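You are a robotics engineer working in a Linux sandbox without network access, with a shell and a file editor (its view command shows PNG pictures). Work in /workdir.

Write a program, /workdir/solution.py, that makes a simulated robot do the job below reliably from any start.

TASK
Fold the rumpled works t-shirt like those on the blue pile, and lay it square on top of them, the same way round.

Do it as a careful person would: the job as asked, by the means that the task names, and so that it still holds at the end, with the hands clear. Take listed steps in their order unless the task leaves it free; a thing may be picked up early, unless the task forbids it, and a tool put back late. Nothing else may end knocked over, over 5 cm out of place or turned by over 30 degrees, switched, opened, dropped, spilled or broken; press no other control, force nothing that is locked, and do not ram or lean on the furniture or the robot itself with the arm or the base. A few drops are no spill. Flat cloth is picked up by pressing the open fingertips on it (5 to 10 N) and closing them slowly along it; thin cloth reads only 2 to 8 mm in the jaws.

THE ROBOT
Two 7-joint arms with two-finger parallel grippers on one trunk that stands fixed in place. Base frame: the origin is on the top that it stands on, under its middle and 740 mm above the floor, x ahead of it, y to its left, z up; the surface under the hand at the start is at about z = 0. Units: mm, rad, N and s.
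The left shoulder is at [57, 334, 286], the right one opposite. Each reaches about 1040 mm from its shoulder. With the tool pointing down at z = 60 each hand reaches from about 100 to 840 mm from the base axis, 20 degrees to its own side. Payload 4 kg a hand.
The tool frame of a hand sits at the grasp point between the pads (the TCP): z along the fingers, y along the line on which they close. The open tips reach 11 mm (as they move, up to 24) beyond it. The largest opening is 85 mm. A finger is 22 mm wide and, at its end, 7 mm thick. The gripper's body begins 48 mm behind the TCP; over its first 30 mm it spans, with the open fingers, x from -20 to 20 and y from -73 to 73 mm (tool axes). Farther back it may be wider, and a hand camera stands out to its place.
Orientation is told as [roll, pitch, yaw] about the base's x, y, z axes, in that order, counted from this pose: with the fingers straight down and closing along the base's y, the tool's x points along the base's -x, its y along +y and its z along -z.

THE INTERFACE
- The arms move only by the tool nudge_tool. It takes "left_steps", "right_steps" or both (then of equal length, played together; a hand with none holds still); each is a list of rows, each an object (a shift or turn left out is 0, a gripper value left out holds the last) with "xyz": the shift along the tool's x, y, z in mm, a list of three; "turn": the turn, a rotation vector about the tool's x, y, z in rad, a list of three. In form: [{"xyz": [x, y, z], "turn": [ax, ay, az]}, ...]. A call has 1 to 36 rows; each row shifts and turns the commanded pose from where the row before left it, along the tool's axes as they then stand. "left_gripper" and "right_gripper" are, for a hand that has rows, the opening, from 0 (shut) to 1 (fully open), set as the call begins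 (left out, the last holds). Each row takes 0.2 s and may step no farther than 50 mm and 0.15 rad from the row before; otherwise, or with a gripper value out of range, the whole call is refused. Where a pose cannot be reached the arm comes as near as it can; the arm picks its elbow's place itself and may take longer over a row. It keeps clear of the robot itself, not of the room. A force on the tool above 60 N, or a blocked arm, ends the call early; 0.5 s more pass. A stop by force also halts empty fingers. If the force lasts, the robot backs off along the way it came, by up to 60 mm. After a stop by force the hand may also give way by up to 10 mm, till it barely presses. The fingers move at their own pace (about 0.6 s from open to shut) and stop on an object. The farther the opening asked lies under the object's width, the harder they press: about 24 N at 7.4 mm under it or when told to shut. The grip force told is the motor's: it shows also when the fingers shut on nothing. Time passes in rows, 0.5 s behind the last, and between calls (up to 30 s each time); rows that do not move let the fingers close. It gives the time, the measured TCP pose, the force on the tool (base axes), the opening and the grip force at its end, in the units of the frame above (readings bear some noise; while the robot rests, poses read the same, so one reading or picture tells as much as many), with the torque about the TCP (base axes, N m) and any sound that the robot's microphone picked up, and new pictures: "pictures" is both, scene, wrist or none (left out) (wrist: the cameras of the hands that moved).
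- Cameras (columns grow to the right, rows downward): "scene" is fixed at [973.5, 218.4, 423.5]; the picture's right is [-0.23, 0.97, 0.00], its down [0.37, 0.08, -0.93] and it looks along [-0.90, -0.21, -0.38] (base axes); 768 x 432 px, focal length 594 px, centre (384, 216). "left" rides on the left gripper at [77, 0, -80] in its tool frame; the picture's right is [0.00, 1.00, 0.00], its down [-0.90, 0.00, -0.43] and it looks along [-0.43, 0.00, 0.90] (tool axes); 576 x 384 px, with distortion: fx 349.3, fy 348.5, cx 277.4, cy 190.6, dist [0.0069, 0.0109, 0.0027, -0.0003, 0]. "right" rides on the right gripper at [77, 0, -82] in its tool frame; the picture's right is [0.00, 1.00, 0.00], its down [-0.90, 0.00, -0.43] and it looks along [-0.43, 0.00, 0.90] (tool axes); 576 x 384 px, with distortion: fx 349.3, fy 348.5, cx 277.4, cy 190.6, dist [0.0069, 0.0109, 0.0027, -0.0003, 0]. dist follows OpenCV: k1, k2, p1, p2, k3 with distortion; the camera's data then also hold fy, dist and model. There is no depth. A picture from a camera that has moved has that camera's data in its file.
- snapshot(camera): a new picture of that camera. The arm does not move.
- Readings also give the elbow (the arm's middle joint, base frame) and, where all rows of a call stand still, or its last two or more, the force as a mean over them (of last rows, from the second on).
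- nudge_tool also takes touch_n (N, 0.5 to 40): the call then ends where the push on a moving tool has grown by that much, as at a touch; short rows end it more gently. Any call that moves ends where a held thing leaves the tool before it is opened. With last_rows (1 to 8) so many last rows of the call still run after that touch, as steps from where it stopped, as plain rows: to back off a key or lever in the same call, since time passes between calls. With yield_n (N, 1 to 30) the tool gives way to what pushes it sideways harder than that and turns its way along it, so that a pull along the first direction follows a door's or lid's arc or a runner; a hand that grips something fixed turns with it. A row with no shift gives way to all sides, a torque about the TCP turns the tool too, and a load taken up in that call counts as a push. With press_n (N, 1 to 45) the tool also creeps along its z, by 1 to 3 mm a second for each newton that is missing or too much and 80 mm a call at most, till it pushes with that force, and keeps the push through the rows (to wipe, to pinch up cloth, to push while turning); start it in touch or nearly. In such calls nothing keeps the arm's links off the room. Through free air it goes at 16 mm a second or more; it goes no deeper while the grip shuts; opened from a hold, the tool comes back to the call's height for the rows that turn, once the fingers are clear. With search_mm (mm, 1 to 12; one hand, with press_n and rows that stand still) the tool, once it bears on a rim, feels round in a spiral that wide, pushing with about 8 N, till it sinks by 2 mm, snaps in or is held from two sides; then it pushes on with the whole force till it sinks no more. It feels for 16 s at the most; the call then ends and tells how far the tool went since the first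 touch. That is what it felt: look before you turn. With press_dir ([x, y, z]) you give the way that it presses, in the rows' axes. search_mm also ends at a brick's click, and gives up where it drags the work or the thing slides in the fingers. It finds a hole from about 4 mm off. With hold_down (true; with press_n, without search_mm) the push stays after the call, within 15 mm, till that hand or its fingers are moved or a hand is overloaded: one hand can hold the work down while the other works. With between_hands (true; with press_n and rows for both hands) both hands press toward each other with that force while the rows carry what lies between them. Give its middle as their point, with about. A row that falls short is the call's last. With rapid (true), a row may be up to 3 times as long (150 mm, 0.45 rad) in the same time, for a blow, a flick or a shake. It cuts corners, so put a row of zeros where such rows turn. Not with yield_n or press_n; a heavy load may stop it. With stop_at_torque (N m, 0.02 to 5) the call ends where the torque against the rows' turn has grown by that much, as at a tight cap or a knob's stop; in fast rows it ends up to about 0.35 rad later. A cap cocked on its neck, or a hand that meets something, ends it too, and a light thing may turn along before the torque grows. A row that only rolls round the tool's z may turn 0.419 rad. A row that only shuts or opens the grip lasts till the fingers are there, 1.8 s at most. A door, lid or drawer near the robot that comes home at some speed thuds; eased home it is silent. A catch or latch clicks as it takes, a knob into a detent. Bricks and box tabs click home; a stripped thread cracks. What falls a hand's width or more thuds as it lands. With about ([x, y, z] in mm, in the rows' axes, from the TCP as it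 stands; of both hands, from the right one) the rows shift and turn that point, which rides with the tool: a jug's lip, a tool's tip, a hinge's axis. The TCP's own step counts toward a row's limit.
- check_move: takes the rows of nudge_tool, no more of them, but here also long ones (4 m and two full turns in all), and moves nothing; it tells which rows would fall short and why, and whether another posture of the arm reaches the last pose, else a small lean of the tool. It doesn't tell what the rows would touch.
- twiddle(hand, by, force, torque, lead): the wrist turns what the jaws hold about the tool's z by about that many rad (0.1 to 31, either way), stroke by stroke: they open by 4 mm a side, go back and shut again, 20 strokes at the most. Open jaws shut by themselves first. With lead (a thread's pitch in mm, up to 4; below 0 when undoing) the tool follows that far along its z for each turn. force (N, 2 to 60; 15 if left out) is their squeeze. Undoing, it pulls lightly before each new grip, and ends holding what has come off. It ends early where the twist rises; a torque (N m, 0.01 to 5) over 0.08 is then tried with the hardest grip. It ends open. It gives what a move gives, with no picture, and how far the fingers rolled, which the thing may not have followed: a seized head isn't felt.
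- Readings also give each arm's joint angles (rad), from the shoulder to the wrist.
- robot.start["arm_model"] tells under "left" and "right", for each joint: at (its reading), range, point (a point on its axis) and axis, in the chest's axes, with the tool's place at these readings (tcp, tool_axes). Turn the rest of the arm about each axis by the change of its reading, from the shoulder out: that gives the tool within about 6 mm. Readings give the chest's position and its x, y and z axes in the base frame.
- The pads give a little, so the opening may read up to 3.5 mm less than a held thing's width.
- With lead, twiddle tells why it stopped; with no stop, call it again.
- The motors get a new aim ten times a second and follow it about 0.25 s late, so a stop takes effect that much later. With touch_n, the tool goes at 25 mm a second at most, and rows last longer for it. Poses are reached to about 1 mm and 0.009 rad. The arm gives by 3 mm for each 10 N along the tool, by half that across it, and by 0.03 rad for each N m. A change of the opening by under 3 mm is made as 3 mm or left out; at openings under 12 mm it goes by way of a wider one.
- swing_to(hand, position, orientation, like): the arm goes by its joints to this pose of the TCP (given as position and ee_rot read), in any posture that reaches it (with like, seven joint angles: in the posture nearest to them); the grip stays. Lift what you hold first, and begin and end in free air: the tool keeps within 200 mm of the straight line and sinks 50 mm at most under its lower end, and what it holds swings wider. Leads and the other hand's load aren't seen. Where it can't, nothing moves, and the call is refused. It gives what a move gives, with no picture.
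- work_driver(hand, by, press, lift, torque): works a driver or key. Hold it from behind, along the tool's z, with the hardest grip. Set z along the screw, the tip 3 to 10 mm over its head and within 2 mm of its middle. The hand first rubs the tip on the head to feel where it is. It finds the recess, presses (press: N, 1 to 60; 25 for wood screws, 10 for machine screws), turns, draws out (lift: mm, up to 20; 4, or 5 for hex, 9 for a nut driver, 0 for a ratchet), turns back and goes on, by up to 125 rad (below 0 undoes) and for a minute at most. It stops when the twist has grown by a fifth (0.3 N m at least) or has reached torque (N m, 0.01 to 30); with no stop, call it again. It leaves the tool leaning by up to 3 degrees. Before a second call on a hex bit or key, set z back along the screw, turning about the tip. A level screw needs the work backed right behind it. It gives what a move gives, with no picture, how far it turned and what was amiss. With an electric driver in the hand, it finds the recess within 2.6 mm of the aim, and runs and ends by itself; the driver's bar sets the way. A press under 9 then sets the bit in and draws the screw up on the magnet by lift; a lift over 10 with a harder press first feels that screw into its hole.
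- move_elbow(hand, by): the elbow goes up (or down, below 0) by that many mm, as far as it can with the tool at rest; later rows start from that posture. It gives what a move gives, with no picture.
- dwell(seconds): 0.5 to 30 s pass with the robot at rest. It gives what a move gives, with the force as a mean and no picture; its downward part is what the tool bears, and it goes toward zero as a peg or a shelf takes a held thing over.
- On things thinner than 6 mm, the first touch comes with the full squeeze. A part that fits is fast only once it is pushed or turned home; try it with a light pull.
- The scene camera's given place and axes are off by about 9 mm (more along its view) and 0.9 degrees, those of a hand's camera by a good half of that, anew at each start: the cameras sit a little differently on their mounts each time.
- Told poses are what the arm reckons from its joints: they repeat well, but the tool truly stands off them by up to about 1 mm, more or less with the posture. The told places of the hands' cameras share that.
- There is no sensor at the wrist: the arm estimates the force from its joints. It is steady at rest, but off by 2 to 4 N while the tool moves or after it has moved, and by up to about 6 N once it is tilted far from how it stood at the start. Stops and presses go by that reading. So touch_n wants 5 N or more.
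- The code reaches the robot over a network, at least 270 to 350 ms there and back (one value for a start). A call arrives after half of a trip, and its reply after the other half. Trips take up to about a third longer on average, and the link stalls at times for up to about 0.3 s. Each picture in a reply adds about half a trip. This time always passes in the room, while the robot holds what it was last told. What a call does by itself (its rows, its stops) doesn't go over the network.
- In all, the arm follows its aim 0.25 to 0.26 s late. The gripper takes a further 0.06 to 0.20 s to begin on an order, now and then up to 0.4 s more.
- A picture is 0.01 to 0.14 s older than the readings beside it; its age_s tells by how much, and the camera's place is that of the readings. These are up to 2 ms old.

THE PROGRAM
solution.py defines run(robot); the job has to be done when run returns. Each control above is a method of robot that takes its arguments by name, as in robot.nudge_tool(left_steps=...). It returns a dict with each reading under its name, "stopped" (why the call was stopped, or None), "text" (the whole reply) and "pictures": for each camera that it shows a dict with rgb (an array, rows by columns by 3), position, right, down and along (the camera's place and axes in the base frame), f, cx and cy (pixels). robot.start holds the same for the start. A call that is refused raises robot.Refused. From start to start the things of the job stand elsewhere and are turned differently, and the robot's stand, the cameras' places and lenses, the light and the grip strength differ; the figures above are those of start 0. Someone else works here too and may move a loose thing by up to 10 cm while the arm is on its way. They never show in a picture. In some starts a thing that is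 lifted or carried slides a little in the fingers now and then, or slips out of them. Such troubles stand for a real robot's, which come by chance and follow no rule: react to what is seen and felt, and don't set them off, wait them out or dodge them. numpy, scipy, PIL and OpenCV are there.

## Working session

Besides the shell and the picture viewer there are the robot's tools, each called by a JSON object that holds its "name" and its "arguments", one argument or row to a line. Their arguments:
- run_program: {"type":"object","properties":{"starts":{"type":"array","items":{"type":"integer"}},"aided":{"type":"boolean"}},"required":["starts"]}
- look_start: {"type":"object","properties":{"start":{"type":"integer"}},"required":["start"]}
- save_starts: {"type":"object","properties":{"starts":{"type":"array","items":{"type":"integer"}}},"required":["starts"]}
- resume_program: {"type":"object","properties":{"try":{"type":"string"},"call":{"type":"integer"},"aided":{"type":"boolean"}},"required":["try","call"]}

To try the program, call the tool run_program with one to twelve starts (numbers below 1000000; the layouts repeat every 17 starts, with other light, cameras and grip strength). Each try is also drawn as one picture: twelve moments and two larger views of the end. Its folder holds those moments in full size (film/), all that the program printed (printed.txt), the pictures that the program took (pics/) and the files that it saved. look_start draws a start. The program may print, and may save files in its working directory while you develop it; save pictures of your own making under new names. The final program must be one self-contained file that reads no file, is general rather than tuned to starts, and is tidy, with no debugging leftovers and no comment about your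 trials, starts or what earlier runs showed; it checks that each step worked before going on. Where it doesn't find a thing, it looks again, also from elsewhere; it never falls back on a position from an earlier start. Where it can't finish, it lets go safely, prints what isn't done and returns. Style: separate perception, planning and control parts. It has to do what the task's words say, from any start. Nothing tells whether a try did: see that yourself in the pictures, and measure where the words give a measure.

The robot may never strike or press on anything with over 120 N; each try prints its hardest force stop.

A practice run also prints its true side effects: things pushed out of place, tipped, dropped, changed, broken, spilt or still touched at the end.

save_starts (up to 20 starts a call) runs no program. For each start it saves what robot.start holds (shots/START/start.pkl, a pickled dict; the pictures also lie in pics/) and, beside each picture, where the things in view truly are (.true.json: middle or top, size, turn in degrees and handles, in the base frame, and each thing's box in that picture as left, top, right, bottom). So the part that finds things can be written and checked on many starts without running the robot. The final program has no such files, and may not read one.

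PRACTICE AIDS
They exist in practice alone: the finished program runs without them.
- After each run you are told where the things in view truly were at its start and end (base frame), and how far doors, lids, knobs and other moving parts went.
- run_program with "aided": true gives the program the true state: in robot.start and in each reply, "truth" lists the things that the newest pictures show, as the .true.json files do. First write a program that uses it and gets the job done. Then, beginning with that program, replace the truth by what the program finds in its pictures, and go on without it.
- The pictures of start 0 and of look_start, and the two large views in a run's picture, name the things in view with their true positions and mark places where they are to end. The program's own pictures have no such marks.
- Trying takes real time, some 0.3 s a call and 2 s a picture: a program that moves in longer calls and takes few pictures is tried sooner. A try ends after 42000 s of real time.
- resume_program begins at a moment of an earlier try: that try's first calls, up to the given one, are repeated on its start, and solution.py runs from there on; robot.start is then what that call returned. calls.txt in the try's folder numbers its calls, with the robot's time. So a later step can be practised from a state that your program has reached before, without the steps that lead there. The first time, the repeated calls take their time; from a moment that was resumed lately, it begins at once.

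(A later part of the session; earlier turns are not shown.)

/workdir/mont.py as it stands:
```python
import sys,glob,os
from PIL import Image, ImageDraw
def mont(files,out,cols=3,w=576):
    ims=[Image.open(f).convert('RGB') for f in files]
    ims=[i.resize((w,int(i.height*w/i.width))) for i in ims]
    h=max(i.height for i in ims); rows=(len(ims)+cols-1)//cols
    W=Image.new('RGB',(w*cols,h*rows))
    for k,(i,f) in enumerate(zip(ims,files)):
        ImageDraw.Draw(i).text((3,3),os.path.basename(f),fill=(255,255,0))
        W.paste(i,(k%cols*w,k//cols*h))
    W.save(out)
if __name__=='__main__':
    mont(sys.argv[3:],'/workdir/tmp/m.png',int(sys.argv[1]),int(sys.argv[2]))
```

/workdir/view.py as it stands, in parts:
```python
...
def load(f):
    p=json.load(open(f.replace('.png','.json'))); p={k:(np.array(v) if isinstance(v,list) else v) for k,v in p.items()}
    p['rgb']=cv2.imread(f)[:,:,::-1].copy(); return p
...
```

View /workdir/tmp/m1.png

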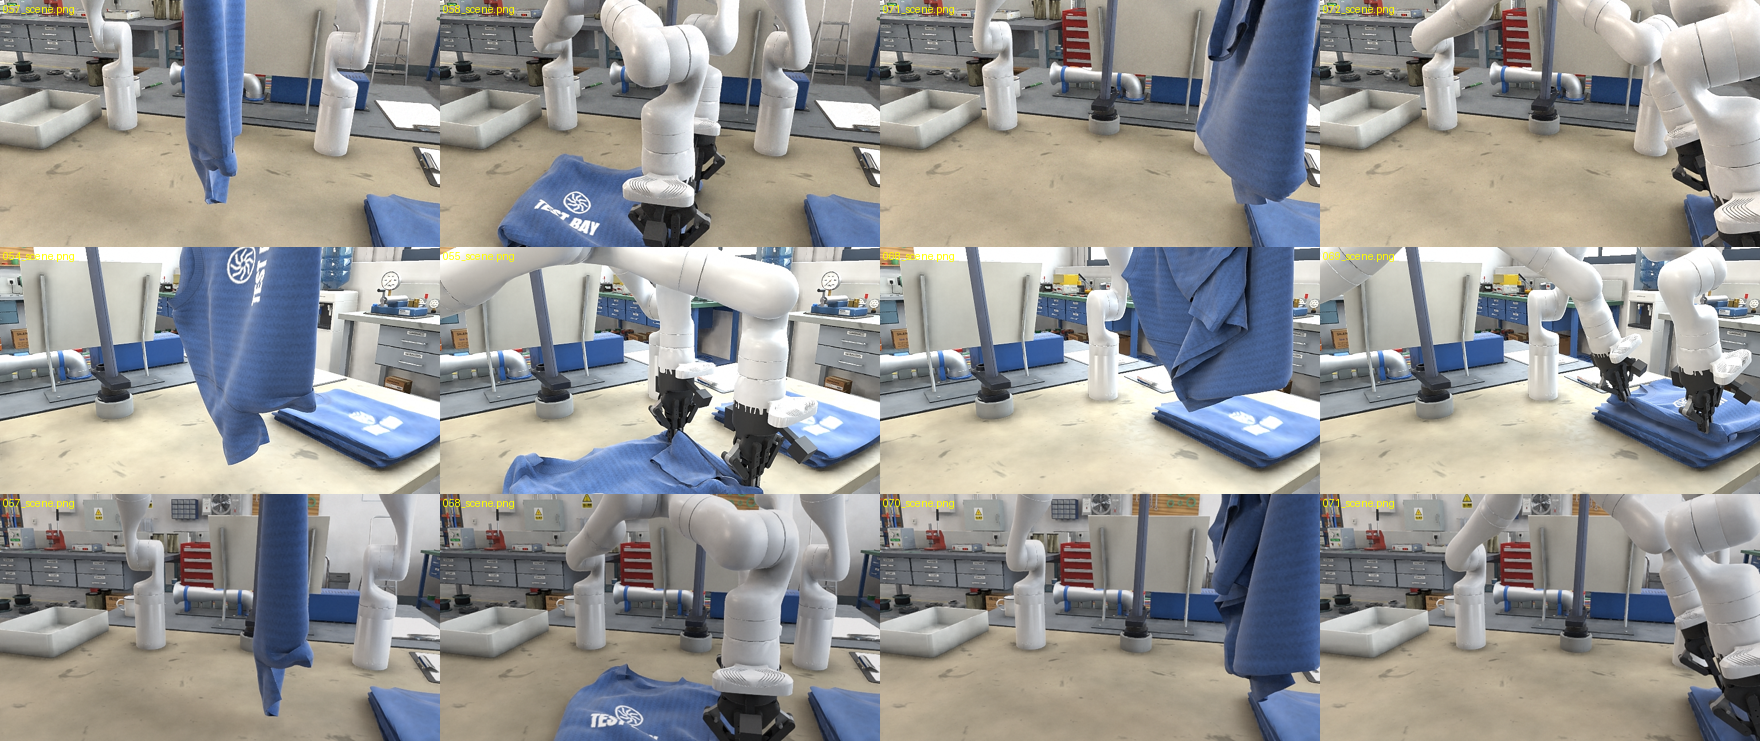

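View /workdir/tmp/m.png

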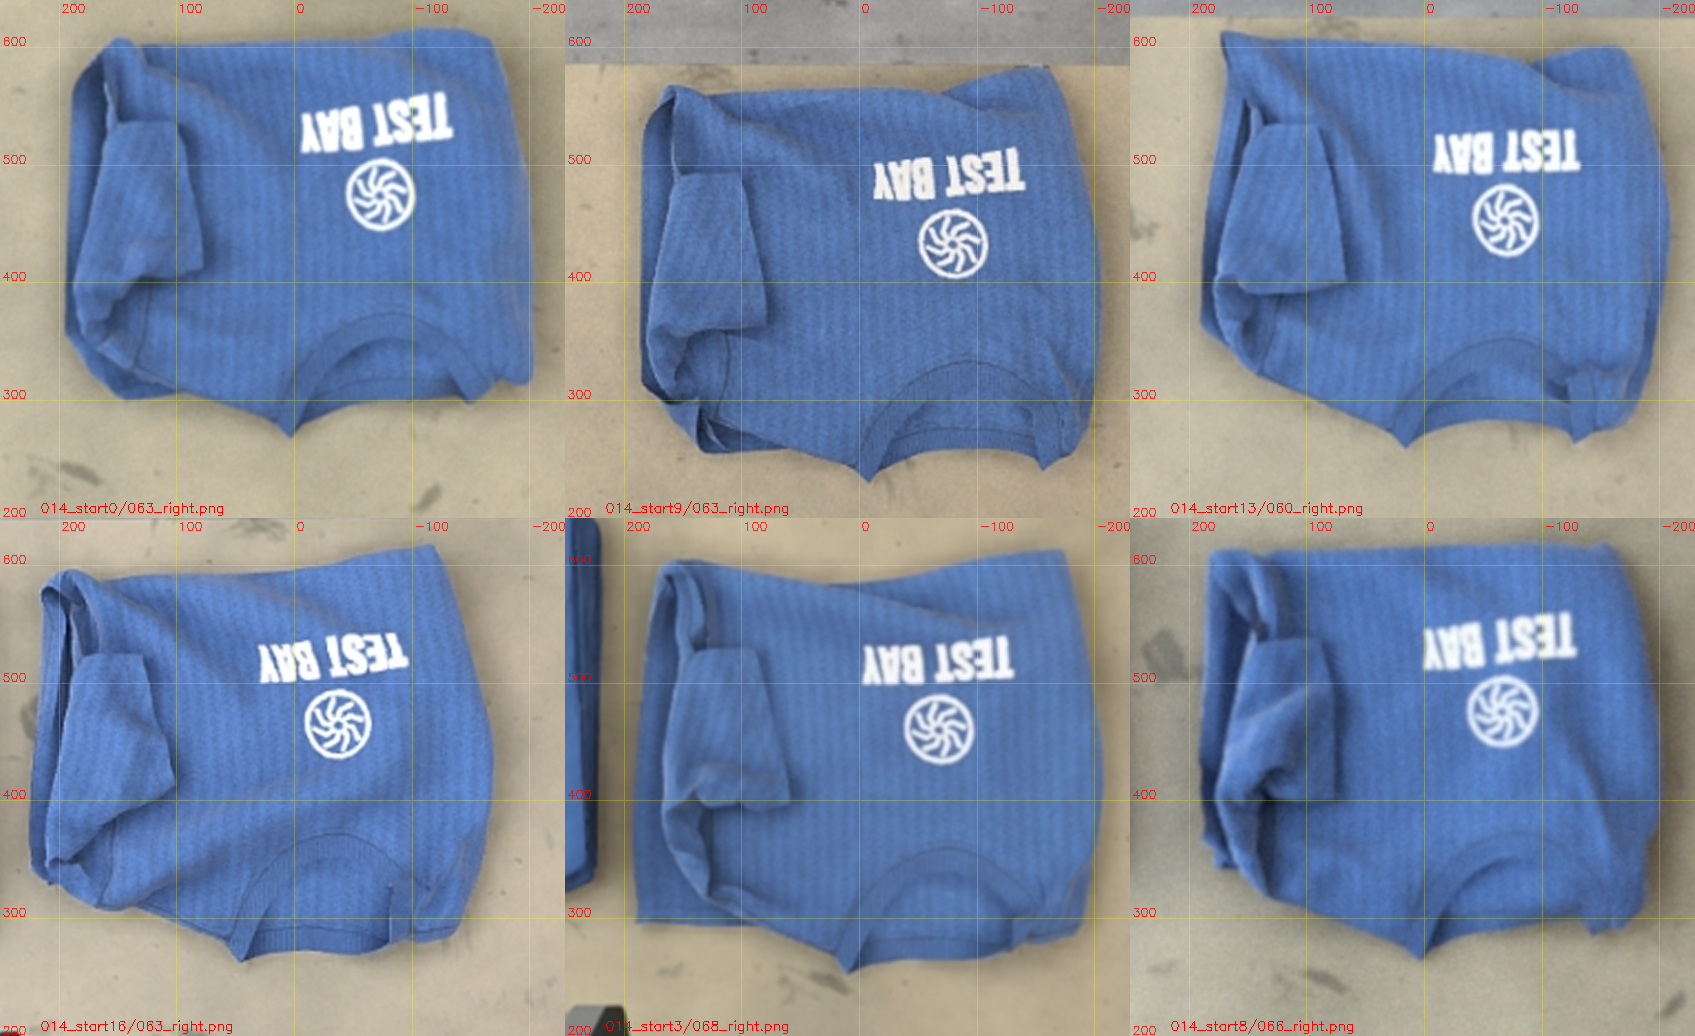

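```bash
cd /workdir && sed -n 33,200p exp9.py; grep -v "^  " runs/009_start0/log.txt | awk '{print $1,$2,$3}' | paste - - - - - -; ls runs/009_start0/pics/*.png | xargs -n1 basename | tr '\n' ' '
```

```text
def job(robot):
    b=Bot(robot); k=which(b); E=EDGE[k]; brief(b,'start %d'%k)
    var={0:(75,0,'fold'),2:(130,0,'fold'),3:(170,0,'fold'),5:(75,1,'collar'),6:(130,0,'collar'),8:(170,0,'collar'),10:(130,1,'fold'),14:(75,0,'collar'),16:(75,1,'fold'),9:(100,0,'collar'),11:(130,1,'collar'),15:(100,0,'fold')}[k]
    nearoff,quick,carry=var; print(var)
    PX,PY=E-208.5,PILEY[k]; yc=-95; x0=min(E-350,260)
    c,u,v,a=frame(b); nk=np.array(tshirt(b)['neck']); nk[2]=0
    LOOK=([x0+20,-60,580],L(25,-180)); PARK=([380,400,420],L(10,180))
    for h in HANDS:
        b.last=robot.swing_to(hand=h,position=[400,SG[h]*330,400],orientation=[0,0,np.pi],like=[0,0.1,0,1.3,0,1.7,0]); b.cmd[h]=b.pose(h); brief(b,'swing'); print(b.last[h+'_joint angles'])
    b.go(left=([420,330,400],O(0,0,180)),right=([420,-100,400],O(0,0,-180)),**FAST,hold=1,pictures='wrist',tag='survey')
    b.go(left=([280,400,580],L(25,180)),right=LOOK,**FAST,hold=1,pictures='wrist',tag='survey')
    con=blob(bluemask(b.last['pictures']['right'],2),(c[0]+c[1])[:2]/2+[80,0]); errs=[]
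    for q,d in ((c[0],u-v),(c[1],-u-v)):
        s=con[np.linalg.norm(con-q[:2],axis=1)<30]
        if len(s): errs.append(s[np.argmax(s@d[:2])]-q[:2])
    off=np.mean(errs,axis=0) if errs else np.zeros(2); print('offset',errs)
    def look(z,seed):
        b.go(left=[(b.cmd['left'][0]+[0,120,100],None),([380,330,330],O(0,0,180)),PARK],right=[(b.cmd['right'][0]+[0,-30,60],None),([450,-150,380],O(0,0,180)),LOOK],**FAST,hold=1,left_gripper=1,right_gripper=1,pictures='both',tag='look'); cloth(b)
        return blob(bluemask(b.last['pictures']['right'],z,off),seed)
    # neck
    g=nk+v*12-u*18
    b.go(right=[(g+Z*300,O(0,0,a-180)),(g+Z*110,None)],left=[([400,420,400],O(0,0,135)),([430,480,350],O(0,0,90+a))],**FAST,right_gripper=1,left_gripper=0.6,pictures='wrist',tag='over neck')
    b.go(right=(g+Z*30,None),acc=30,tag='down')
    b.still(['right'],2,right_gripper=0,tag='grip')
    b.go(right=[(g+Z*130+v*60,None),free('right',g+Z*165+v*180,a-180),free('right',g+Z*120+v*290,a-180)],acc=25,tag='carry')
    p=b.cmd['right'][0]
    b.go(right=[(p+Z*10,None),free('right',p+Z*130-u*80,a-150),(c[1]+Z*250,O(0,0,a-90))],left=[(None,None),(None,None),free('left',c[0]+Z*250,90+a)],right_gripper=0.6,acc=14,pictures='both',tag='drop'); cloth(b)
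    c,u,v,a=frame(b)
    P=pinch(b,{'left':c[0]-u*20+v*14,'right':c[1]+u*20+v*14},{'left':90+a,'right':a-90},{'left':50,'right':50},2,'hem')
    yaw={'left':90,'right':-90}
    def both(pts): return {h:[[x,yc+SG[h]*226,z] for x,z in pts] for h in HANDS}
    w=both([(380,400),(380,730),(x0-10,725)])
    b.go(**route({h:[P[h]+Z*100]+w[h] for h in HANDS},yaw),tag='lift',hold=3); cloth(b)
    b.go(**route(both([(x0-10,725),(x0+90,620),(x0+372,345),(x0+350,290),(x0+200,170),(x0+78,42)]),yaw),tag='half',pictures='both'); cloth(b)
    letgo(b,[-15,0,0])
    con=look(8,(x0+180,yc))
    xf=edge(con,0,yc+150,1); xn=con[np.abs(con[:,1]-yc)<130][:,0].min(); ye=edge(con,1,xf-20,1); yr=edge(con,1,xf-20,-1); ym=(ye+yr)/2
    print('H: neck',xn,'fold',xf,'sides',ye,yr,'left profile',[(x,edge(con,1,xn+x,1,2)) for x in range(70,350,20)])
    # first side
    xs=xn+nearoff; out=edge(con,1,xs,1); opn=float(np.clip(out+12-(ye-38),50,85))
    yaw={'left':180,'right':-180}
    P=pinch(b,{'left':np.array([xs,ye-38+opn/2]),'right':np.array([min(xf-28,E-18),ye-13])},yaw,{'left':opn,'right':50},4,'side',{'left':-np.degrees(np.arcsin((nearoff-75)/309))})
    yend=P['right'][1]-128
    def flip(h):
        p=P[h]; f=lambda s,z,l:(np.array([p[0],p[1]+(yend-p[1])*s,z]),L(l,180,90) if h=='right' else None)
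        return [f(0.08,62,0),f(0.35,92,8),f(0.7,85,22),f(1,52,35)]
    if quick: b.go(left=flip('left'),right=flip('right'),step=75,turn=0.3,acc=75,rapid=True,tag='flip',pictures='both')
    else: b.go(left=flip('left'),right=flip('right'),step=35,tag='flip',pictures='both')
    letgo(b,[0,-25,0])
    con=look(15,(x0+180,yc))
    xf=edge(con,0,ym+60,1); y1=edge(con,1,xf-35,1); y2=edge(con,1,xn+70,1); yr=edge(con,1,xf-20,-1)
    print('flap: fold',xf,'left far/near',y1,y2,'right',yr,'profile',[(x,edge(con,1,xn+x,1,2)) for x in range(50,350,20)])
    P=pinch(b,{'left':np.array([xn+68,y2-16]),'right':np.array([min(xf-32,E-18),y1-16])},yaw,{'left':56,'right':56},8,'roll')
    yh=min(PY-143-55-286,-60)
    dx=min(0,E-8-xf)
    def side(pts): return {'left':[([P['left'][0]+dx*(z>120 or y<0),y,z],L(l,180,-90)) for y,z,l,r in pts],'right':[([P['right'][0]+dx*(z>120 or y<0),y,z],L(r,180,65)) for y,z,l,r in pts]}
    b.go(**side([(y1-25,110,0,5),(y1-130,300,12,25),(yh+60,530,30,45)]),tag='lift',hold=2,pictures='both'); cloth(b)
    b.go(**side([(yh+190,400,15,45),(yh+300,295,0,45),(yh+270,245,0,40),(yh+130,160,0,35),(yh+25,58,0,35)]),tag='drape',pictures='both'); cloth(b)
    letgo(b,[0,-15,0])
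    con=look(20,(x0+180,yh+143))
    xf=edge(con,0,yh+143,1,80); xn=con[:,0].min(); yl=edge(con,1,xf-50,1); yr=edge(con,1,xf-50,-1); yl2=edge(con,1,xn+80,1); yr2=edge(con,1,xn+80,-1)
    print('packet: x',xn,xf,'far',yl,yr,'near',yl2,yr2)
    yaw={'left':90,'right':-90}
    if carry=='fold':
        ym=(yl+yr)/2; half=(yl-yr)/2-38
        G={h:np.array([edge(con,0,ym+SG[h]*half,1)-18,ym+SG[h]*half]) for h in HANDS}
        yaw={'left':270,'right':-270}
        b.go(left=([430,250,380],O(0,0,250)),right=([430,-150,380],O(0,0,-250)),**FAST)
        P=pinch(b,G,yaw,{'left':60,'right':60},8,'carry')
        def pile(pts): return {h:[[x,PY+SG[h]*half,z] for x,z in pts] for h in HANDS}
        w=pile([(PX-200,450)])
        b.go(**route({h:[P[h]+Z*70,P[h]+[-130,0,260],P[h]+[-200,60,420]]+w[h] for h in HANDS},yaw),tag='lift',hold=2,pictures='both'); cloth(b)
        b.go(**route(pile([(PX-200,450),(PX-120,360),(PX+60,190),(PX+160,95)]),yaw),tag='lay',pictures='both'); cloth(b)
        letgo(b,[15,0,0],top=60)
    else:
        ym=(yl2+yr2)/2; half=(yl2-yr2)/2-30
        G={h:np.array([edge(con,0,ym+SG[h]*half,-1,4)+26,ym+SG[h]*half]) for h in HANDS}
        yaw={'left':270,'right':-270}
        b.go(left=([380,250,380],O(0,0,250)),right=([380,-150,380],O(0,0,-250)),**FAST)
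        P=pinch(b,G,yaw,{'left':72,'right':72},6,'carry')
        def pile(pts): return {h:[[x,PY+SG[h]*half,z] for x,z in pts] for h in HANDS}
        w=pile([(PX+190,430)])
        b.go(**route({h:[P[h]+Z*70,P[h]+[130,0,260],P[h]+[200,60,410]]+w[h] for h in HANDS},yaw),tag='lift',hold=2,pictures='both'); cloth(b)
        b.go(**route(pile([(PX+190,430),(PX+120,345),(PX-40,190),(PX-115,90)]),yaw),tag='lay',pictures='both'); cloth(b)
        letgo(b,[-20,0,0])
    b.go(left=[(b.cmd['left'][0]+[0,0,70],None),([400,PY+80,400],O(0,0,200)),([PX-170,PY,580],L(25,180))],right=[(b.cmd['right'][0]+[0,-80,120],None),([400,0,400],O(0,0,-220)),([400,-100,420],O(0,0,-180))],**FAST,hold=1,left_gripper=1,right_gripper=1,pictures='both',tag='end'); cloth(b)
    print(tshirt(b))
0 start 0	(75, 0, 'fold')	0 swing t=8.1	[-0.08, 0.063, -0.086,	0 swing t=16.1	[-0.126, 0.068, -0.133,
1 survey t=18.2	2 survey t=21.3	offset [array([2., 3.]),	3 over neck	4 down t=27.8	5 grip t=31.0
6 carry t=33.8	7 drop t=37.6	8 hem over	9 hem down	10 hem grip	11 lift t=52.2
12 half t=58.1	13 release t=61.2	14 look t=66.5	H: neck 232.0	15 side over	16 side down
17 side grip	18 flip t=77.9	19 release t=81.6	20 look t=85.8	flap: fold 612.0	21 roll over
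22 roll down	23 roll grip	24 lift t=103.2	25 drape t=108.2	26 release t=111.8	27 look t=116.1
packet: x 244.0	28 t=120.1 07:23:56	29 carry over	30 carry down	31 carry grip	32 lift t=137.0
33 lay t=141.2	34 release t=144.9	35 end t=149.6	{'name': 'works t-shirt',		
000_left.png 000_right.png 000_scene.png 005_left.png 005_right.png 006_left.png 006_right.png 008_left.png 008_right.png 014_left.png 014_right.png 014_scene.png 015_left.png 015_right.png 021_left.png 021_right.png 021_scene.png 023_left.png 023_right.png 023_scene.png 024_left.png 024_right.png 028_left.png 028_right.png 028_scene.png 030_left.png 030_right.png 030_scene.png 031_left.png 031_right.png 036_left.png 036_right.png 036_scene.png 037_left.png 037_right.png 037_scene.png 039_left.png 039_right.png 039_scene.png 041_left.png 041_right.png 046_left.png 046_right.png 046_scene.png 047_left.png 047_right.png 047_scene.png 049_left.png 049_right.png 049_scene.png 
```

```bash
cd /workdir && for k in 0 5 6 8 9 10 14 16; do for n in 6 7 ; do :; done; python3 - $k <<'E'
import glob,json,sys
k=sys.argv[1]
fs=[f for f in sorted(glob.glob(f'runs/009_start{k}/pics/*_right.png')) if json.load(open(f[:-3]+'json'))['position'][2]>620 and json.load(open(f[:-3]+'json'))['along'][2]<-0.99]
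print(*fs[2:4],sep='\n')
E
done > tmp/l.txt; python3 view.py "200,660,-420,260" 1.6 15 4 $(cat tmp/l.txt)
```

```text
(no output)
```

View /workdir/tmp/m.png

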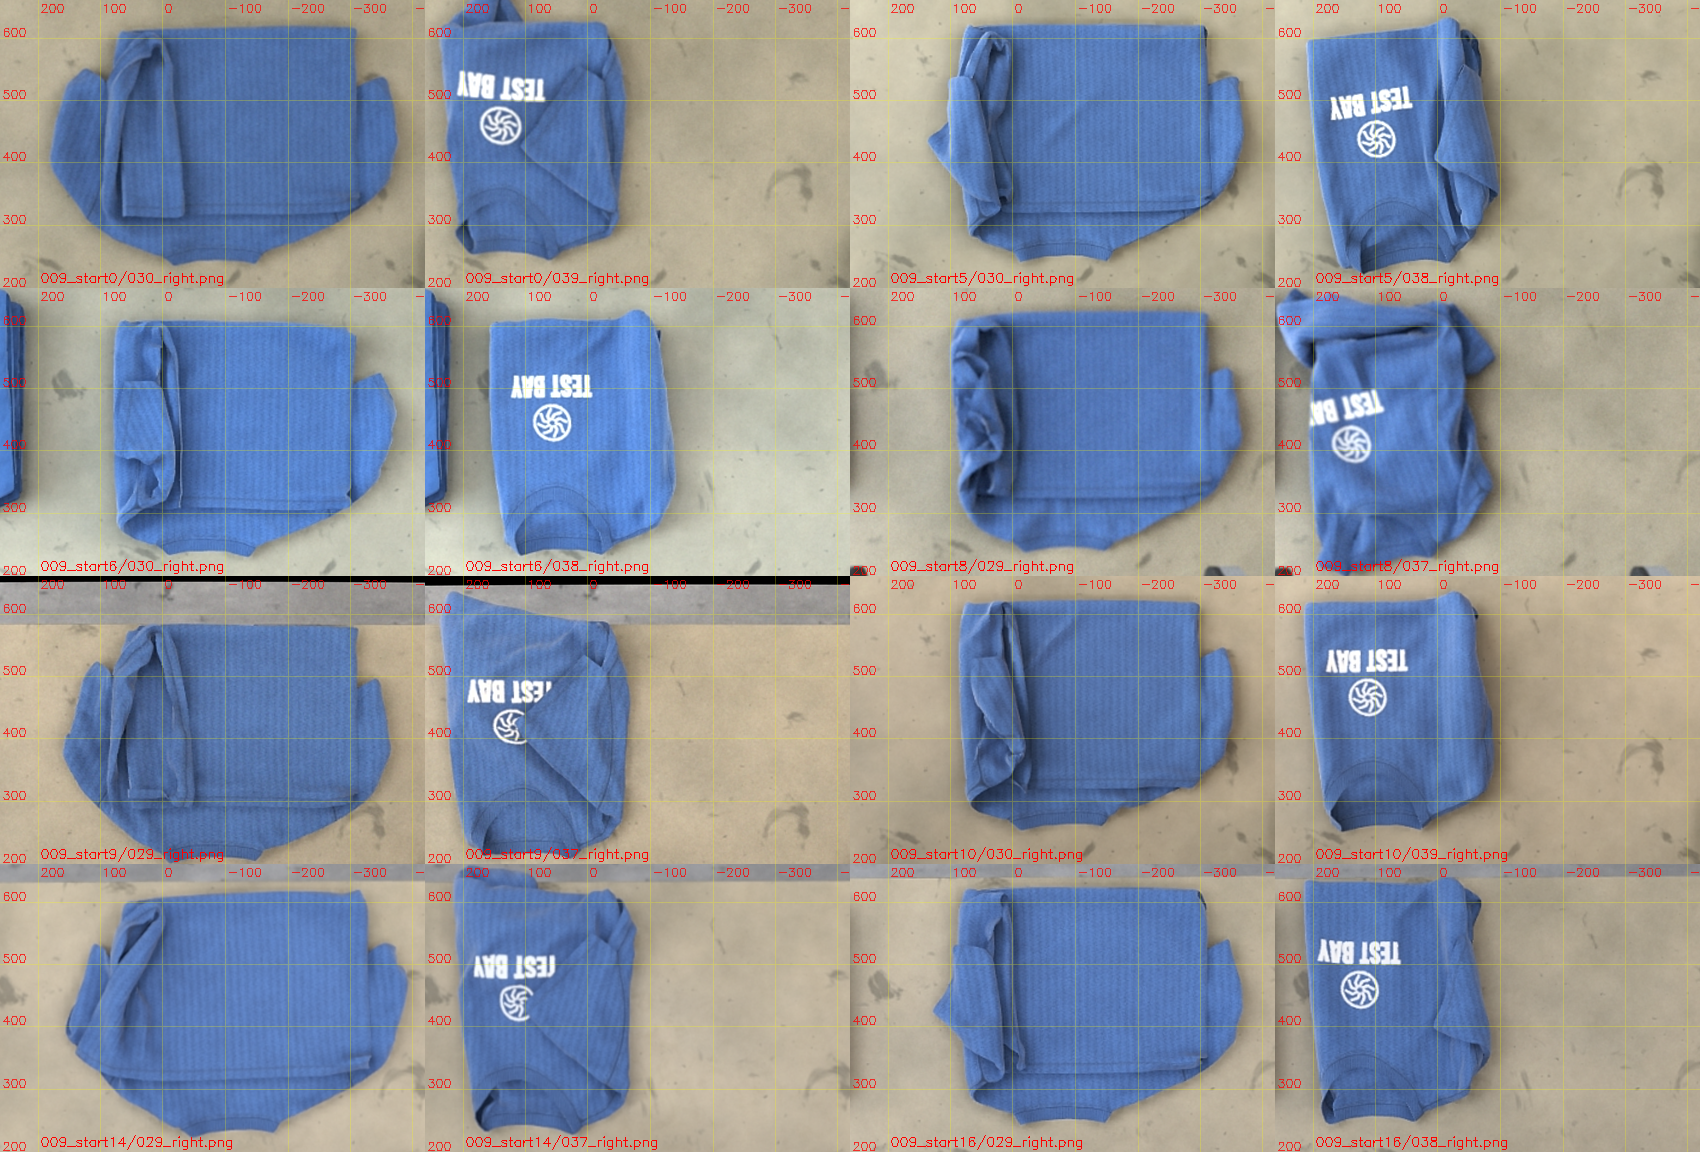

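```bash
cd /workdir && for k in 6 10 11; do echo == $k; grep "cloth\|^H:\|^flap\|^packet" runs/009_start$k/log.txt | cut -c1-330 | tail -12; done; for k in 6 10 11; do ls runs/009_start$k/pics/*_scene.png | sed -n '5,9p'; done > tmp/l.txt; python3 mont.py 5 380 $(cat tmp/l.txt); grep -h "cloth" runs/014_start{0,13}/log.txt | cut -c1-150
```

```text
== 6
      cloth [[338, 144, 15], [341, -333, 28], [421, -329, 1], [417, 125, 1]] neck [243.0, -103.0, 2.0] open 0.51 top 34.0
      cloth [[328, 144, 15], [324, -335, 17], [421, -329, 1], [417, 125, 1]] neck [243.0, -103.0, 2.0] open 0.51 top 31.0
H: neck 236.0 fold 608.0 sides 150.0 -344.0 left profile [(70, np.float64(118.0)), (90, np.float64(148.0)), (110, np.float64(168.0)), (130, np.float64(172.0)), (150, np.float64(176.0)), (170, np.float64(182.0)), (190, np.float64(186.0)), (210, np.float64(184.0)), (230, np.float64(178.0)), (250, np.float64(174.0)), (270, np.float
      cloth [[313, -23, 23], [319, -298, 17], [422, -319, 1], [408, 31, 17]] neck [242.0, -66.0, 2.0] open 0.41 top 47.0
flap: fold 612.0 left far/near 78.0 74.0 right -306.0 profile [(50, np.float64(74.0)), (70, np.float64(74.0)), (90, np.float64(76.0)), (110, np.float64(78.0)), (130, np.float64(80.0)), (150, np.float64(80.0)), (170, np.float64(80.0)), (190, np.float64(80.0)), (210, np.float64(80.0)), (230, np.float64(80.0)), (250, np.float64(80.
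      cloth [[323, -81, 443], [316, -93, 147], [410, -65, 24], [395, -109, 376]] neck [258.0, -52.0, 374.0] open 0.08 top 538.0
      cloth [[325, -54, 2], [310, 5, 5], [425, -70, 1], [384, -11, 5]] neck [246.0, 40.0, 2.0] open 0.27 top 67.0
      cloth [[325, -60, 2], [309, 4, 2], [426, -70, 1], [384, -10, 5]] neck [244.0, 43.0, 2.0] open 0.29 top 53.0
packet: x 238.0 612.0 far 158.0 -114.0 near 142.0 -130.0
      cloth [[671, 299, 342], [670, 168, 34], [609, 443, 191], [657, 231, 250]] neck [649.0, 418.0, 406.0] open 0.14 top 443.0
      cloth [[425, 295, 46], [663, 173, 13], [540, 453, 40], [483, 217, 1]] neck [342.0, 418.0, 63.0] open 0.3 top 115.0
      cloth [[427, 295, 43], [663, 173, 13], [541, 453, 40], [484, 216, 1]] neck [325.0, 416.0, 41.0] open 0.31 top 114.0
== 10
      cloth [[337, 149, 17], [337, -331, 18], [427, -329, 1], [416, 152, 1]] neck [259.0, -104.0, 2.0] open 0.5 top 30.0
      cloth [[326, 145, 5], [328, -327, 6], [427, -329, 1], [416, 152, 1]] neck [259.0, -104.0, 2.0] open 0.5 top 29.0
H: neck 250.0 fold 614.0 sides 152.0 -332.0 left profile [(70, np.float64(138.0)), (90, np.float64(144.0)), (110, np.float64(170.0)), (130, np.float64(180.0)), (150, np.float64(182.0)), (170, np.float64(178.0)), (190, np.float64(176.0)), (210, np.float64(176.0)), (230, np.float64(176.0)), (250, np.float64(176.0)), (270, np.float
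      cloth [[311, -16, 28], [329, -291, 3], [431, -300, 1], [419, 25, 19]] neck [258.0, -70.0, 3.0] open 0.41 top 50.0
flap: fold 616.0 left far/near 86.0 78.0 right -292.0 profile [(50, np.float64(74.0)), (70, np.float64(78.0)), (90, np.float64(78.0)), (110, np.float64(80.0)), (130, np.float64(82.0)), (150, np.float64(84.0)), (170, np.float64(86.0)), (190, np.float64(86.0)), (210, np.float64(86.0)), (230, np.float64(88.0)), (250, np.float64(88.
      cloth [[325, -44, 457], [319, -35, 148], [427, -12, 18], [406, -48, 384]] neck [277.0, 9.0, 364.0] open 0.07 top 537.0
      cloth [[324, -18, 1], [310, 53, 2], [449, -28, 1], [404, 38, 5]] neck [258.0, 97.0, 2.0] open 0.27 top 65.0
      cloth [[324, -18, 2], [309, 51, 2], [449, -28, 1], [405, 38, 5]] neck [257.0, 98.0, 2.0] open 0.29 top 56.0
packet: x 250.0 618.0 far 214.0 -56.0 near 188.0 -80.0
      cloth [[317, 449, 142], [294, 576, 115], [342, 551, 163], [288, 406, 172]] neck [274.0, 554.0, 96.0] open 0.09 top 465.0
      cloth [[406, 442, 41], [355, 580, 41], [444, 555, 40], [468, 383, 34]] neck [318.0, 563.0, 41.0] open 0.29 top 111.0
      cloth [[406, 442, 41], [355, 580, 41], [444, 555, 40], [469, 383, 34]] neck [318.0, 563.0, 41.0] open 0.3 top 94.0
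== 11
      cloth [[314, 146, 20], [308, -333, 18], [407, -368, 2], [400, 104, 1]] neck [210.0, -99.0, 2.0] open 0.47 top 35.0
      cloth [[301, 143, 5], [301, -329, 4], [407, -368, 2], [400, 104, 1]] neck [210.0, -99.0, 2.0] open 0.48 top 32.0
H: neck 202.0 fold 576.0 sides 138.0 -334.0 left profile [(70, np.float64(96.0)), (90, np.float64(112.0)), (110, np.float64(146.0)), (130, np.float64(146.0)), (150, np.float64(150.0)), (170, np.float64(150.0)), (190, np.float64(150.0)), (210, np.float64(150.0)), (230, np.float64(148.0)), (250, np.float64(148.0)), (270, np.float6
      cloth [[287, -41, 27], [300, -318, 8], [407, -368, 1], [363, 60, 23]] neck [213.0, -84.0, 2.0] open 0.42 top 52.0
flap: fold 580.0 left far/near 62.0 62.0 right -310.0 profile [(50, np.float64(56.0)), (70, np.float64(62.0)), (90, np.float64(62.0)), (110, np.float64(60.0)), (130, np.float64(56.0)), (150, np.float64(66.0)), (170, np.float64(76.0)), (190, np.float64(68.0)), (210, np.float64(70.0)), (230, np.float64(74.0)), (250, np.float64(74.
      cloth [[493, -54, 261], [440, -36, 67], [341, -74, 53], [364, -28, 519]] neck [219.0, -75.0, 416.0] open 0.09 top 556.0
      cloth [[483, 146, 21], [463, -25, 2], [362, -53, 1], [365, -63, 51]] neck [214.0, -11.0, 2.0] open 0.3 top 81.0
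      cloth [[483, 146, 20], [463, -24, 2], [360, -53, 1], [365, -66, 30]] neck [212.0, -2.0, 2.0] open 0.31 top 59.0
packet: x 200.0 602.0 far 174.0 -88.0 near 136.0 -108.0
      cloth [[413, 229, 41], [527, 121, 2], [548, 350, 259], [623, 270, 218]] neck [560.0, 361.0, 416.0] open 0.17 top 442.0
      cloth [[409, 227, 38], [527, 121, 2], [397, 383, 40], [433, 186, 60]] neck [251.0, 357.0, 64.0] open 0.27 top 102.0
      cloth [[410, 227, 38], [527, 121, 2], [397, 383, 40], [433, 186, 60]] neck [222.0, 362.0, 41.0] open 0.3 top 95.0
      cloth [[426, 261, 2], [362, -232, 2], [508, 23, 34], [608, 26, 28]] neck [281.0, 155.0, 2.0] top 49.0 c [460.0, 43.0, 12.0] size None
      cloth [[426, 261, 2], [362, -232, 2], [508, 23, 34], [608, 26, 28]] neck [281.0, 155.0, 2.0] top 49.0 c [460.0, 43.0, 12.0] size None
      cloth [[426, 261, 2], [362, -232, 2], [508, 23, 34], [608, 26, 28]] neck [281.0, 155.0, 2.0] top 49.0 c [460.0, 43.0, 12.0] size None
      cloth [[426, 261, 2], [362, -232, 2], [508, 23, 34], [608, 26, 28]] neck [281.0, 155.0, 2.0] top 49.0 c [460.0, 43.0, 12.0] size None
      cloth [[426, 261, 2], [362, -232, 2], [508, 23, 34], [608, 26, 28]] neck [281.0, 155.0, 2.0] top 49.0 c [460.0, 43.0, 12.0] size None
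      cloth [[426, 261, 2], [362, -232, 2], [508, 23, 34], [608, 26, 28]] neck [281.0, 155.0, 2.0] top 49.0 c [460.0, 43.0, 12.0] size None
      cloth [[426, 261, 2], [362, -232, 2], [508, 23, 34], [608, 26, 28]] neck [281.0, 155.0, 2.0] top 49.0 c [460.0, 43.0, 12.0] size None
      cloth [[426, 261, 2], [362, -232, 2], [508, 23, 34], [608, 26, 28]] neck [281.0, 155.0, 2.0] top 49.0 c [460.0, 43.0, 12.0] size None
      cloth [[433, 269, 2], [333, -215, 2], [535, 34, 31], [605, 20, 28]] neck [622.0, 135.0, 13.0] top 69.0 c [529.0, 44.0, 19.0] size None
      cloth [[433, 269, 2], [333, -215, 2], [535, 34, 31], [605, 20, 28]] neck [622.0, 135.0, 13.0] top 69.0 c [529.0, 44.0, 19.0] size None
      cloth [[251, 190, 706], [252, -287, 706], [306, -288, 167], [306, 164, 160]] neck [253.0, -56.0, 64.0] top 717.0 c [262.0, -53.0, 373.0] size No
      cloth [[321, 190, 22], [323, -287, 21], [445, -286, 1], [433, 145, 1]] neck [260.0, -62.0, 2.0] top 34.0 c [451.0, -56.0, 8.0] size None
      cloth [[308, 186, 5], [305, -282, 2], [445, -286, 1], [433, 145, 1]] neck [260.0, -62.0, 2.0] top 33.0 c [451.0, -57.0, 7.0] size None
      cloth [[308, 186, 5], [305, -282, 2], [445, -286, 1], [433, 145, 1]] neck [260.0, -62.0, 2.0] top 33.0 c [451.0, -57.0, 7.0] size None
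      cloth [[327, 72, 163], [319, 149, 596], [416, 94, 594], [421, 93, 48]] neck [297.0, 69.0, 399.0] top 651.0 c [452.0, 89.0, 394.0] size None
      cloth [[301, -110, 2], [334, 162, 1], [419, 110, 9], [421, 3, 1]] neck [299.0, -71.0, 6.0] top 57.0 c [452.0, -23.0, 15.0] size None
      cloth [[301, -111, 2], [332, 160, 1], [421, 108, 9], [422, 3, 1]] neck [299.0, -71.0, 6.0] top 54.0 c [452.0, -22.0, 13.0] size None
      cloth [[301, -111, 2], [332, 160, 1], [421, 108, 9], [422, 3, 1]] neck [299.0, -71.0, 6.0] top 54.0 c [452.0, -22.0, 13.0] size None
      cloth [[361, 270, 468], [386, 283, 179], [464, 356, 129], [462, 259, 361]] neck [350.0, 289.0, 462.0] top 571.0 c [500.0, 313.0, 391.0] size Non
      cloth [[356, 526, 41], [383, 546, 41], [440, 594, 40], [445, 590, 63]] neck [343.0, 529.0, 45.0] top 104.0 c [496.0, 552.0, 60.0] size None
      cloth [[356, 526, 41], [383, 546, 41], [440, 594, 40], [446, 591, 62]] neck [344.0, 532.0, 42.0] top 101.0 c [497.0, 553.0, 58.0] size None
      cloth [[356, 526, 41], [383, 546, 41], [440, 594, 40], [446, 591, 62]] neck [344.0, 532.0, 42.0] top 101.0 c [497.0, 553.0, 58.0] size None
      cloth [[242, 209, 2], [405, -261, 2], [421, 32, 34], [510, 79, 28]] neck [160.0, 49.0, 2.0] top 49.0 c [370.0, 29.0, 12.0] size None
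      cloth [[242, 209, 2], [405, -261, 2], [421, 32, 34], [510, 79, 28]] neck [160.0, 49.0, 2.0] top 49.0 c [370.0, 29.0, 12.0] size None
      cloth [[242, 209, 2], [405, -261, 2], [421, 32, 34], [510, 79, 28]] neck [160.0, 49.0, 2.0] top 49.0 c [370.0, 29.0, 12.0] size None
      cloth [[242, 209, 2], [405, -261, 2], [421, 32, 34], [510, 79, 28]] neck [160.0, 49.0, 2.0] top 49.0 c [370.0, 29.0, 12.0] size None
      cloth [[242, 209, 2], [405, -261, 2], [421, 32, 34], [510, 79, 28]] neck [160.0, 49.0, 2.0] top 49.0 c [370.0, 29.0, 12.0] size None
      cloth [[242, 209, 2], [405, -261, 2], [421, 32, 34], [510, 79, 28]] neck [160.0, 49.0, 2.0] top 49.0 c [370.0, 29.0, 12.0] size None
      cloth [[242, 209, 2], [405, -261, 2], [421, 32, 34], [510, 79, 28]] neck [160.0, 49.0, 2.0] top 49.0 c [370.0, 29.0, 12.0] size None
      cloth [[247, 220, 2], [370, -258, 2], [439, 56, 31], [510, 75, 28]] neck [464.0, 171.0, 23.0] top 71.0 c [429.0, 60.0, 20.0] size None
      cloth [[247, 220, 2], [370, -258, 2], [439, 56, 31], [510, 75, 28]] neck [464.0, 171.0, 23.0] top 71.0 c [429.0, 60.0, 20.0] size None
      cloth [[249, 184, 709], [252, -287, 706], [295, -271, 168], [276, 203, 166]] neck [246.0, -54.0, 65.0] top 719.0 c [261.0, -51.0, 373.0] size No
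      cloth [[321, 182, 25], [323, -286, 20], [435, -275, 1], [448, 152, 1]] neck [249.0, -63.0, 2.0] top 39.0 c [445.0, -61.0, 8.0] size None
      cloth [[307, 186, 2], [318, -286, 21], [435, -275, 1], [448, 152, 1]] neck [249.0, -63.0, 2.0] top 38.0 c [445.0, -61.0, 8.0] size None
      cloth [[307, 186, 2], [318, -286, 21], [435, -275, 1], [448, 152, 1]] neck [249.0, -63.0, 2.0] top 38.0 c [445.0, -61.0, 8.0] size None
      cloth [[315, 81, 159], [311, 146, 603], [390, 89, 579], [428, 86, 53]] neck [286.0, 60.0, 399.0] top 646.0 c [444.0, 84.0, 393.0] size None
      cloth [[290, -102, 4], [358, 177, 5], [396, 96, 9], [430, -20, 1]] neck [284.0, -69.0, 7.0] top 57.0 c [443.0, -29.0, 14.0] size None
      cloth [[294, -93, 4], [382, 178, 1], [416, 94, 9], [438, -18, 1]] neck [288.0, -60.0, 7.0] top 52.0 c [452.0, -26.0, 12.0] size None
      cloth [[294, -93, 4], [382, 178, 1], [416, 94, 9], [438, -18, 1]] neck [288.0, -60.0, 7.0] top 52.0 c [452.0, -26.0, 12.0] size None
      cloth [[544, 212, 282], [443, 255, 117], [416, 306, 106], [433, 254, 341]] neck [272.0, 256.0, 435.0] top 572.0 c [483.0, 269.0, 367.0] size Non
      cloth [[523, 556, 55], [434, 511, 40], [409, 541, 40], [420, 575, 66]] neck [269.0, 488.0, 41.0] top 99.0 c [477.0, 510.0, 59.0] size None
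      cloth [[523, 557, 55], [434, 511, 41], [409, 541, 40], [419, 576, 63]] neck [269.0, 488.0, 41.0] top 99.0 c [477.0, 511.0, 58.0] size None
      cloth [[523, 557, 55], [434, 511, 41], [409, 541, 40], [419, 576, 63]] neck [269.0, 488.0, 41.0] top 99.0 c [477.0, 511.0, 58.0] size None
```

View /workdir/tmp/m.png

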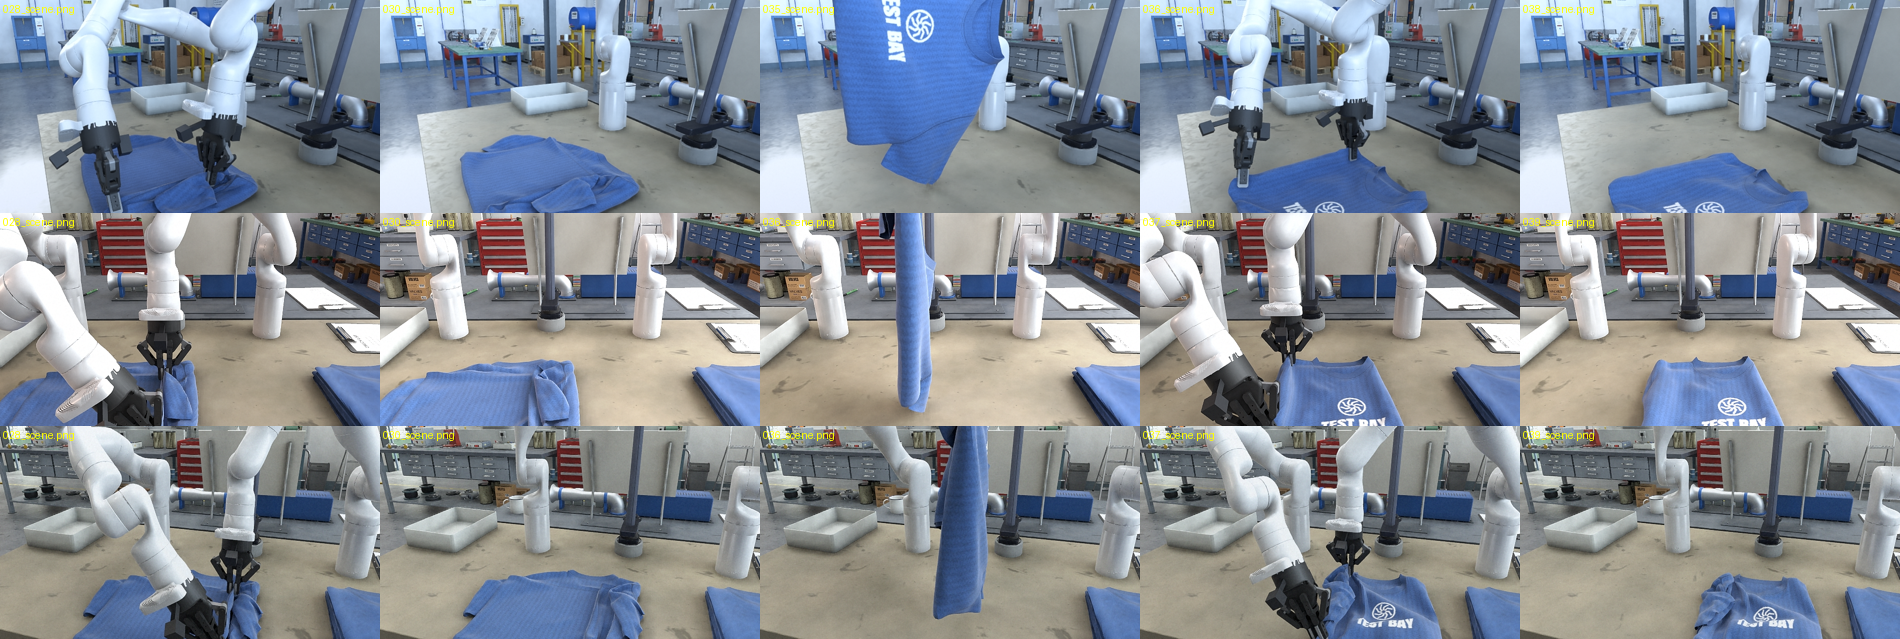

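```bash
cd /workdir && for k in 0 5 6 9 10 14 15 16; do python3 - $k <<'E'
import glob,json,sys
k=sys.argv[1]
fs=[f for f in sorted(glob.glob(f'runs/009_start{k}/pics/*_right.png')) if json.load(open(f[:-3]+'json'))['position'][2]>620 and json.load(open(f[:-3]+'json'))['along'][2]<-0.99]
print(*fs[1:2],sep='\n')
E
done > tmp/l.txt; python3 view.py "180,660,-450,260" 1.8 8 4 $(cat tmp/l.txt); cp tmp/m.png tmp/m1.png; for k in 0 9 13 16 3 8 4 6 12; do ls runs/014_start$k/pics/*_scene.png | sed -n 2p; done > tmp/l.txt; python3 mont.py 3 520 $(cat tmp/l.txt)
```

```text
(no output)
```

View /workdir/tmp/m1.png

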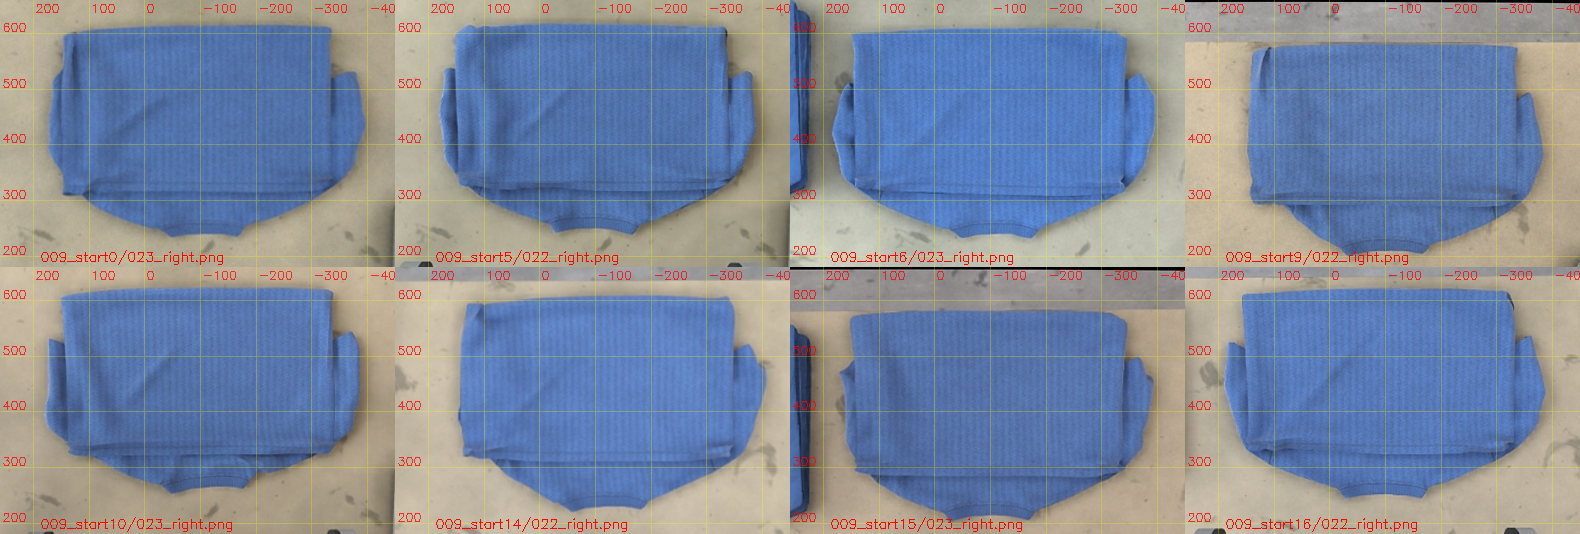

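View /workdir/tmp/m.png

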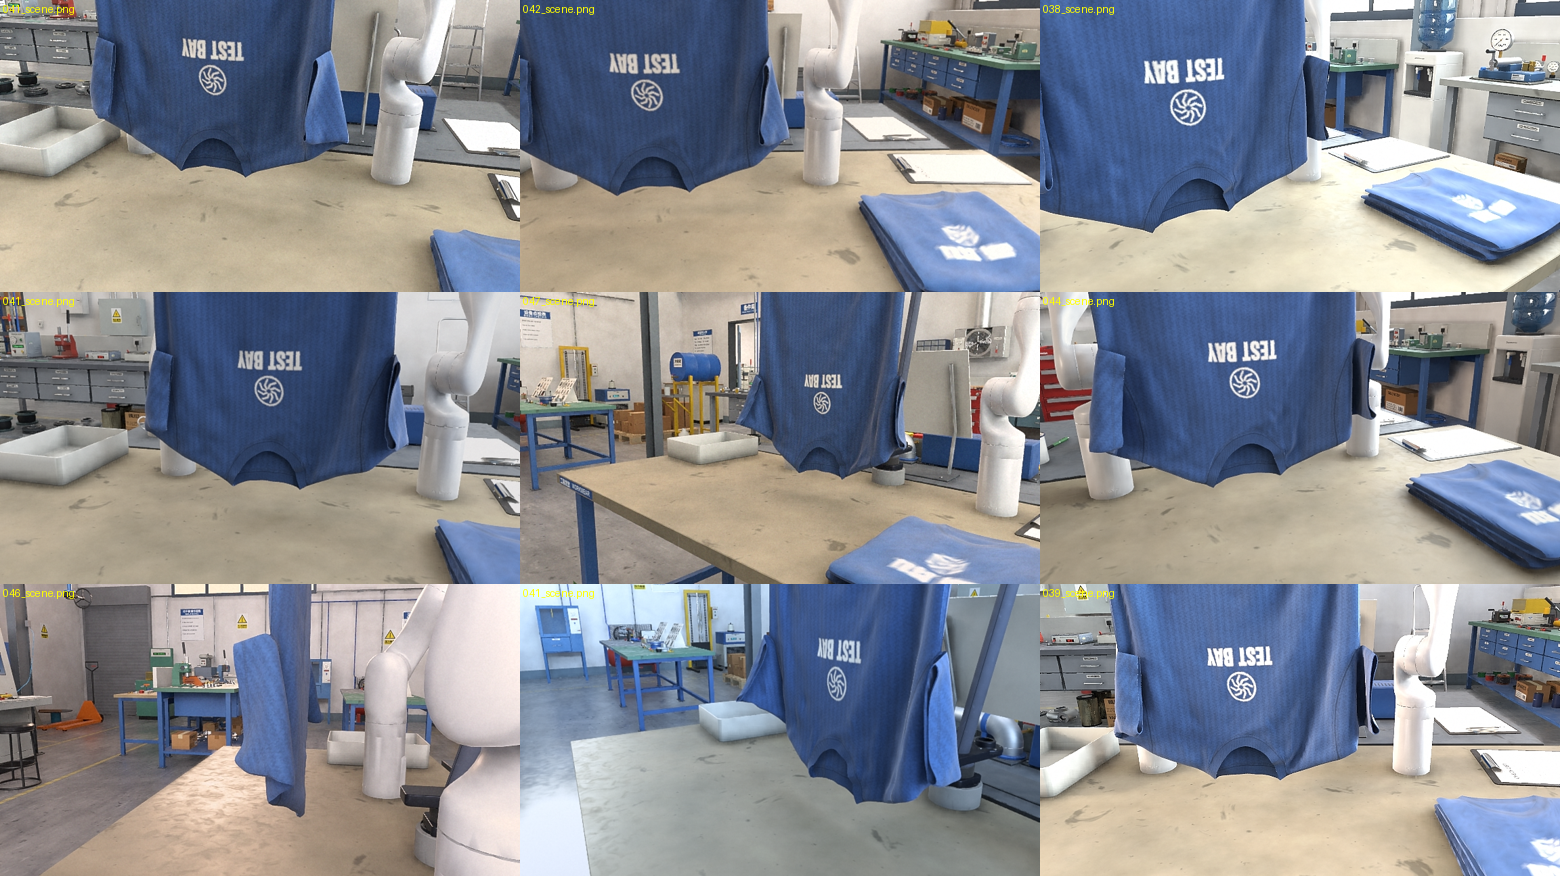

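```bash
cd /workdir && for k in 5 16 11 6; do ls runs/009_start$k/pics/*_left.png | sed -n '9,12p'; ls runs/009_start$k/pics/*_scene.png | sed -n '7p'; done > tmp/l.txt; python3 mont.py 5 380 $(cat tmp/l.txt)
```

```text
(no output)
```

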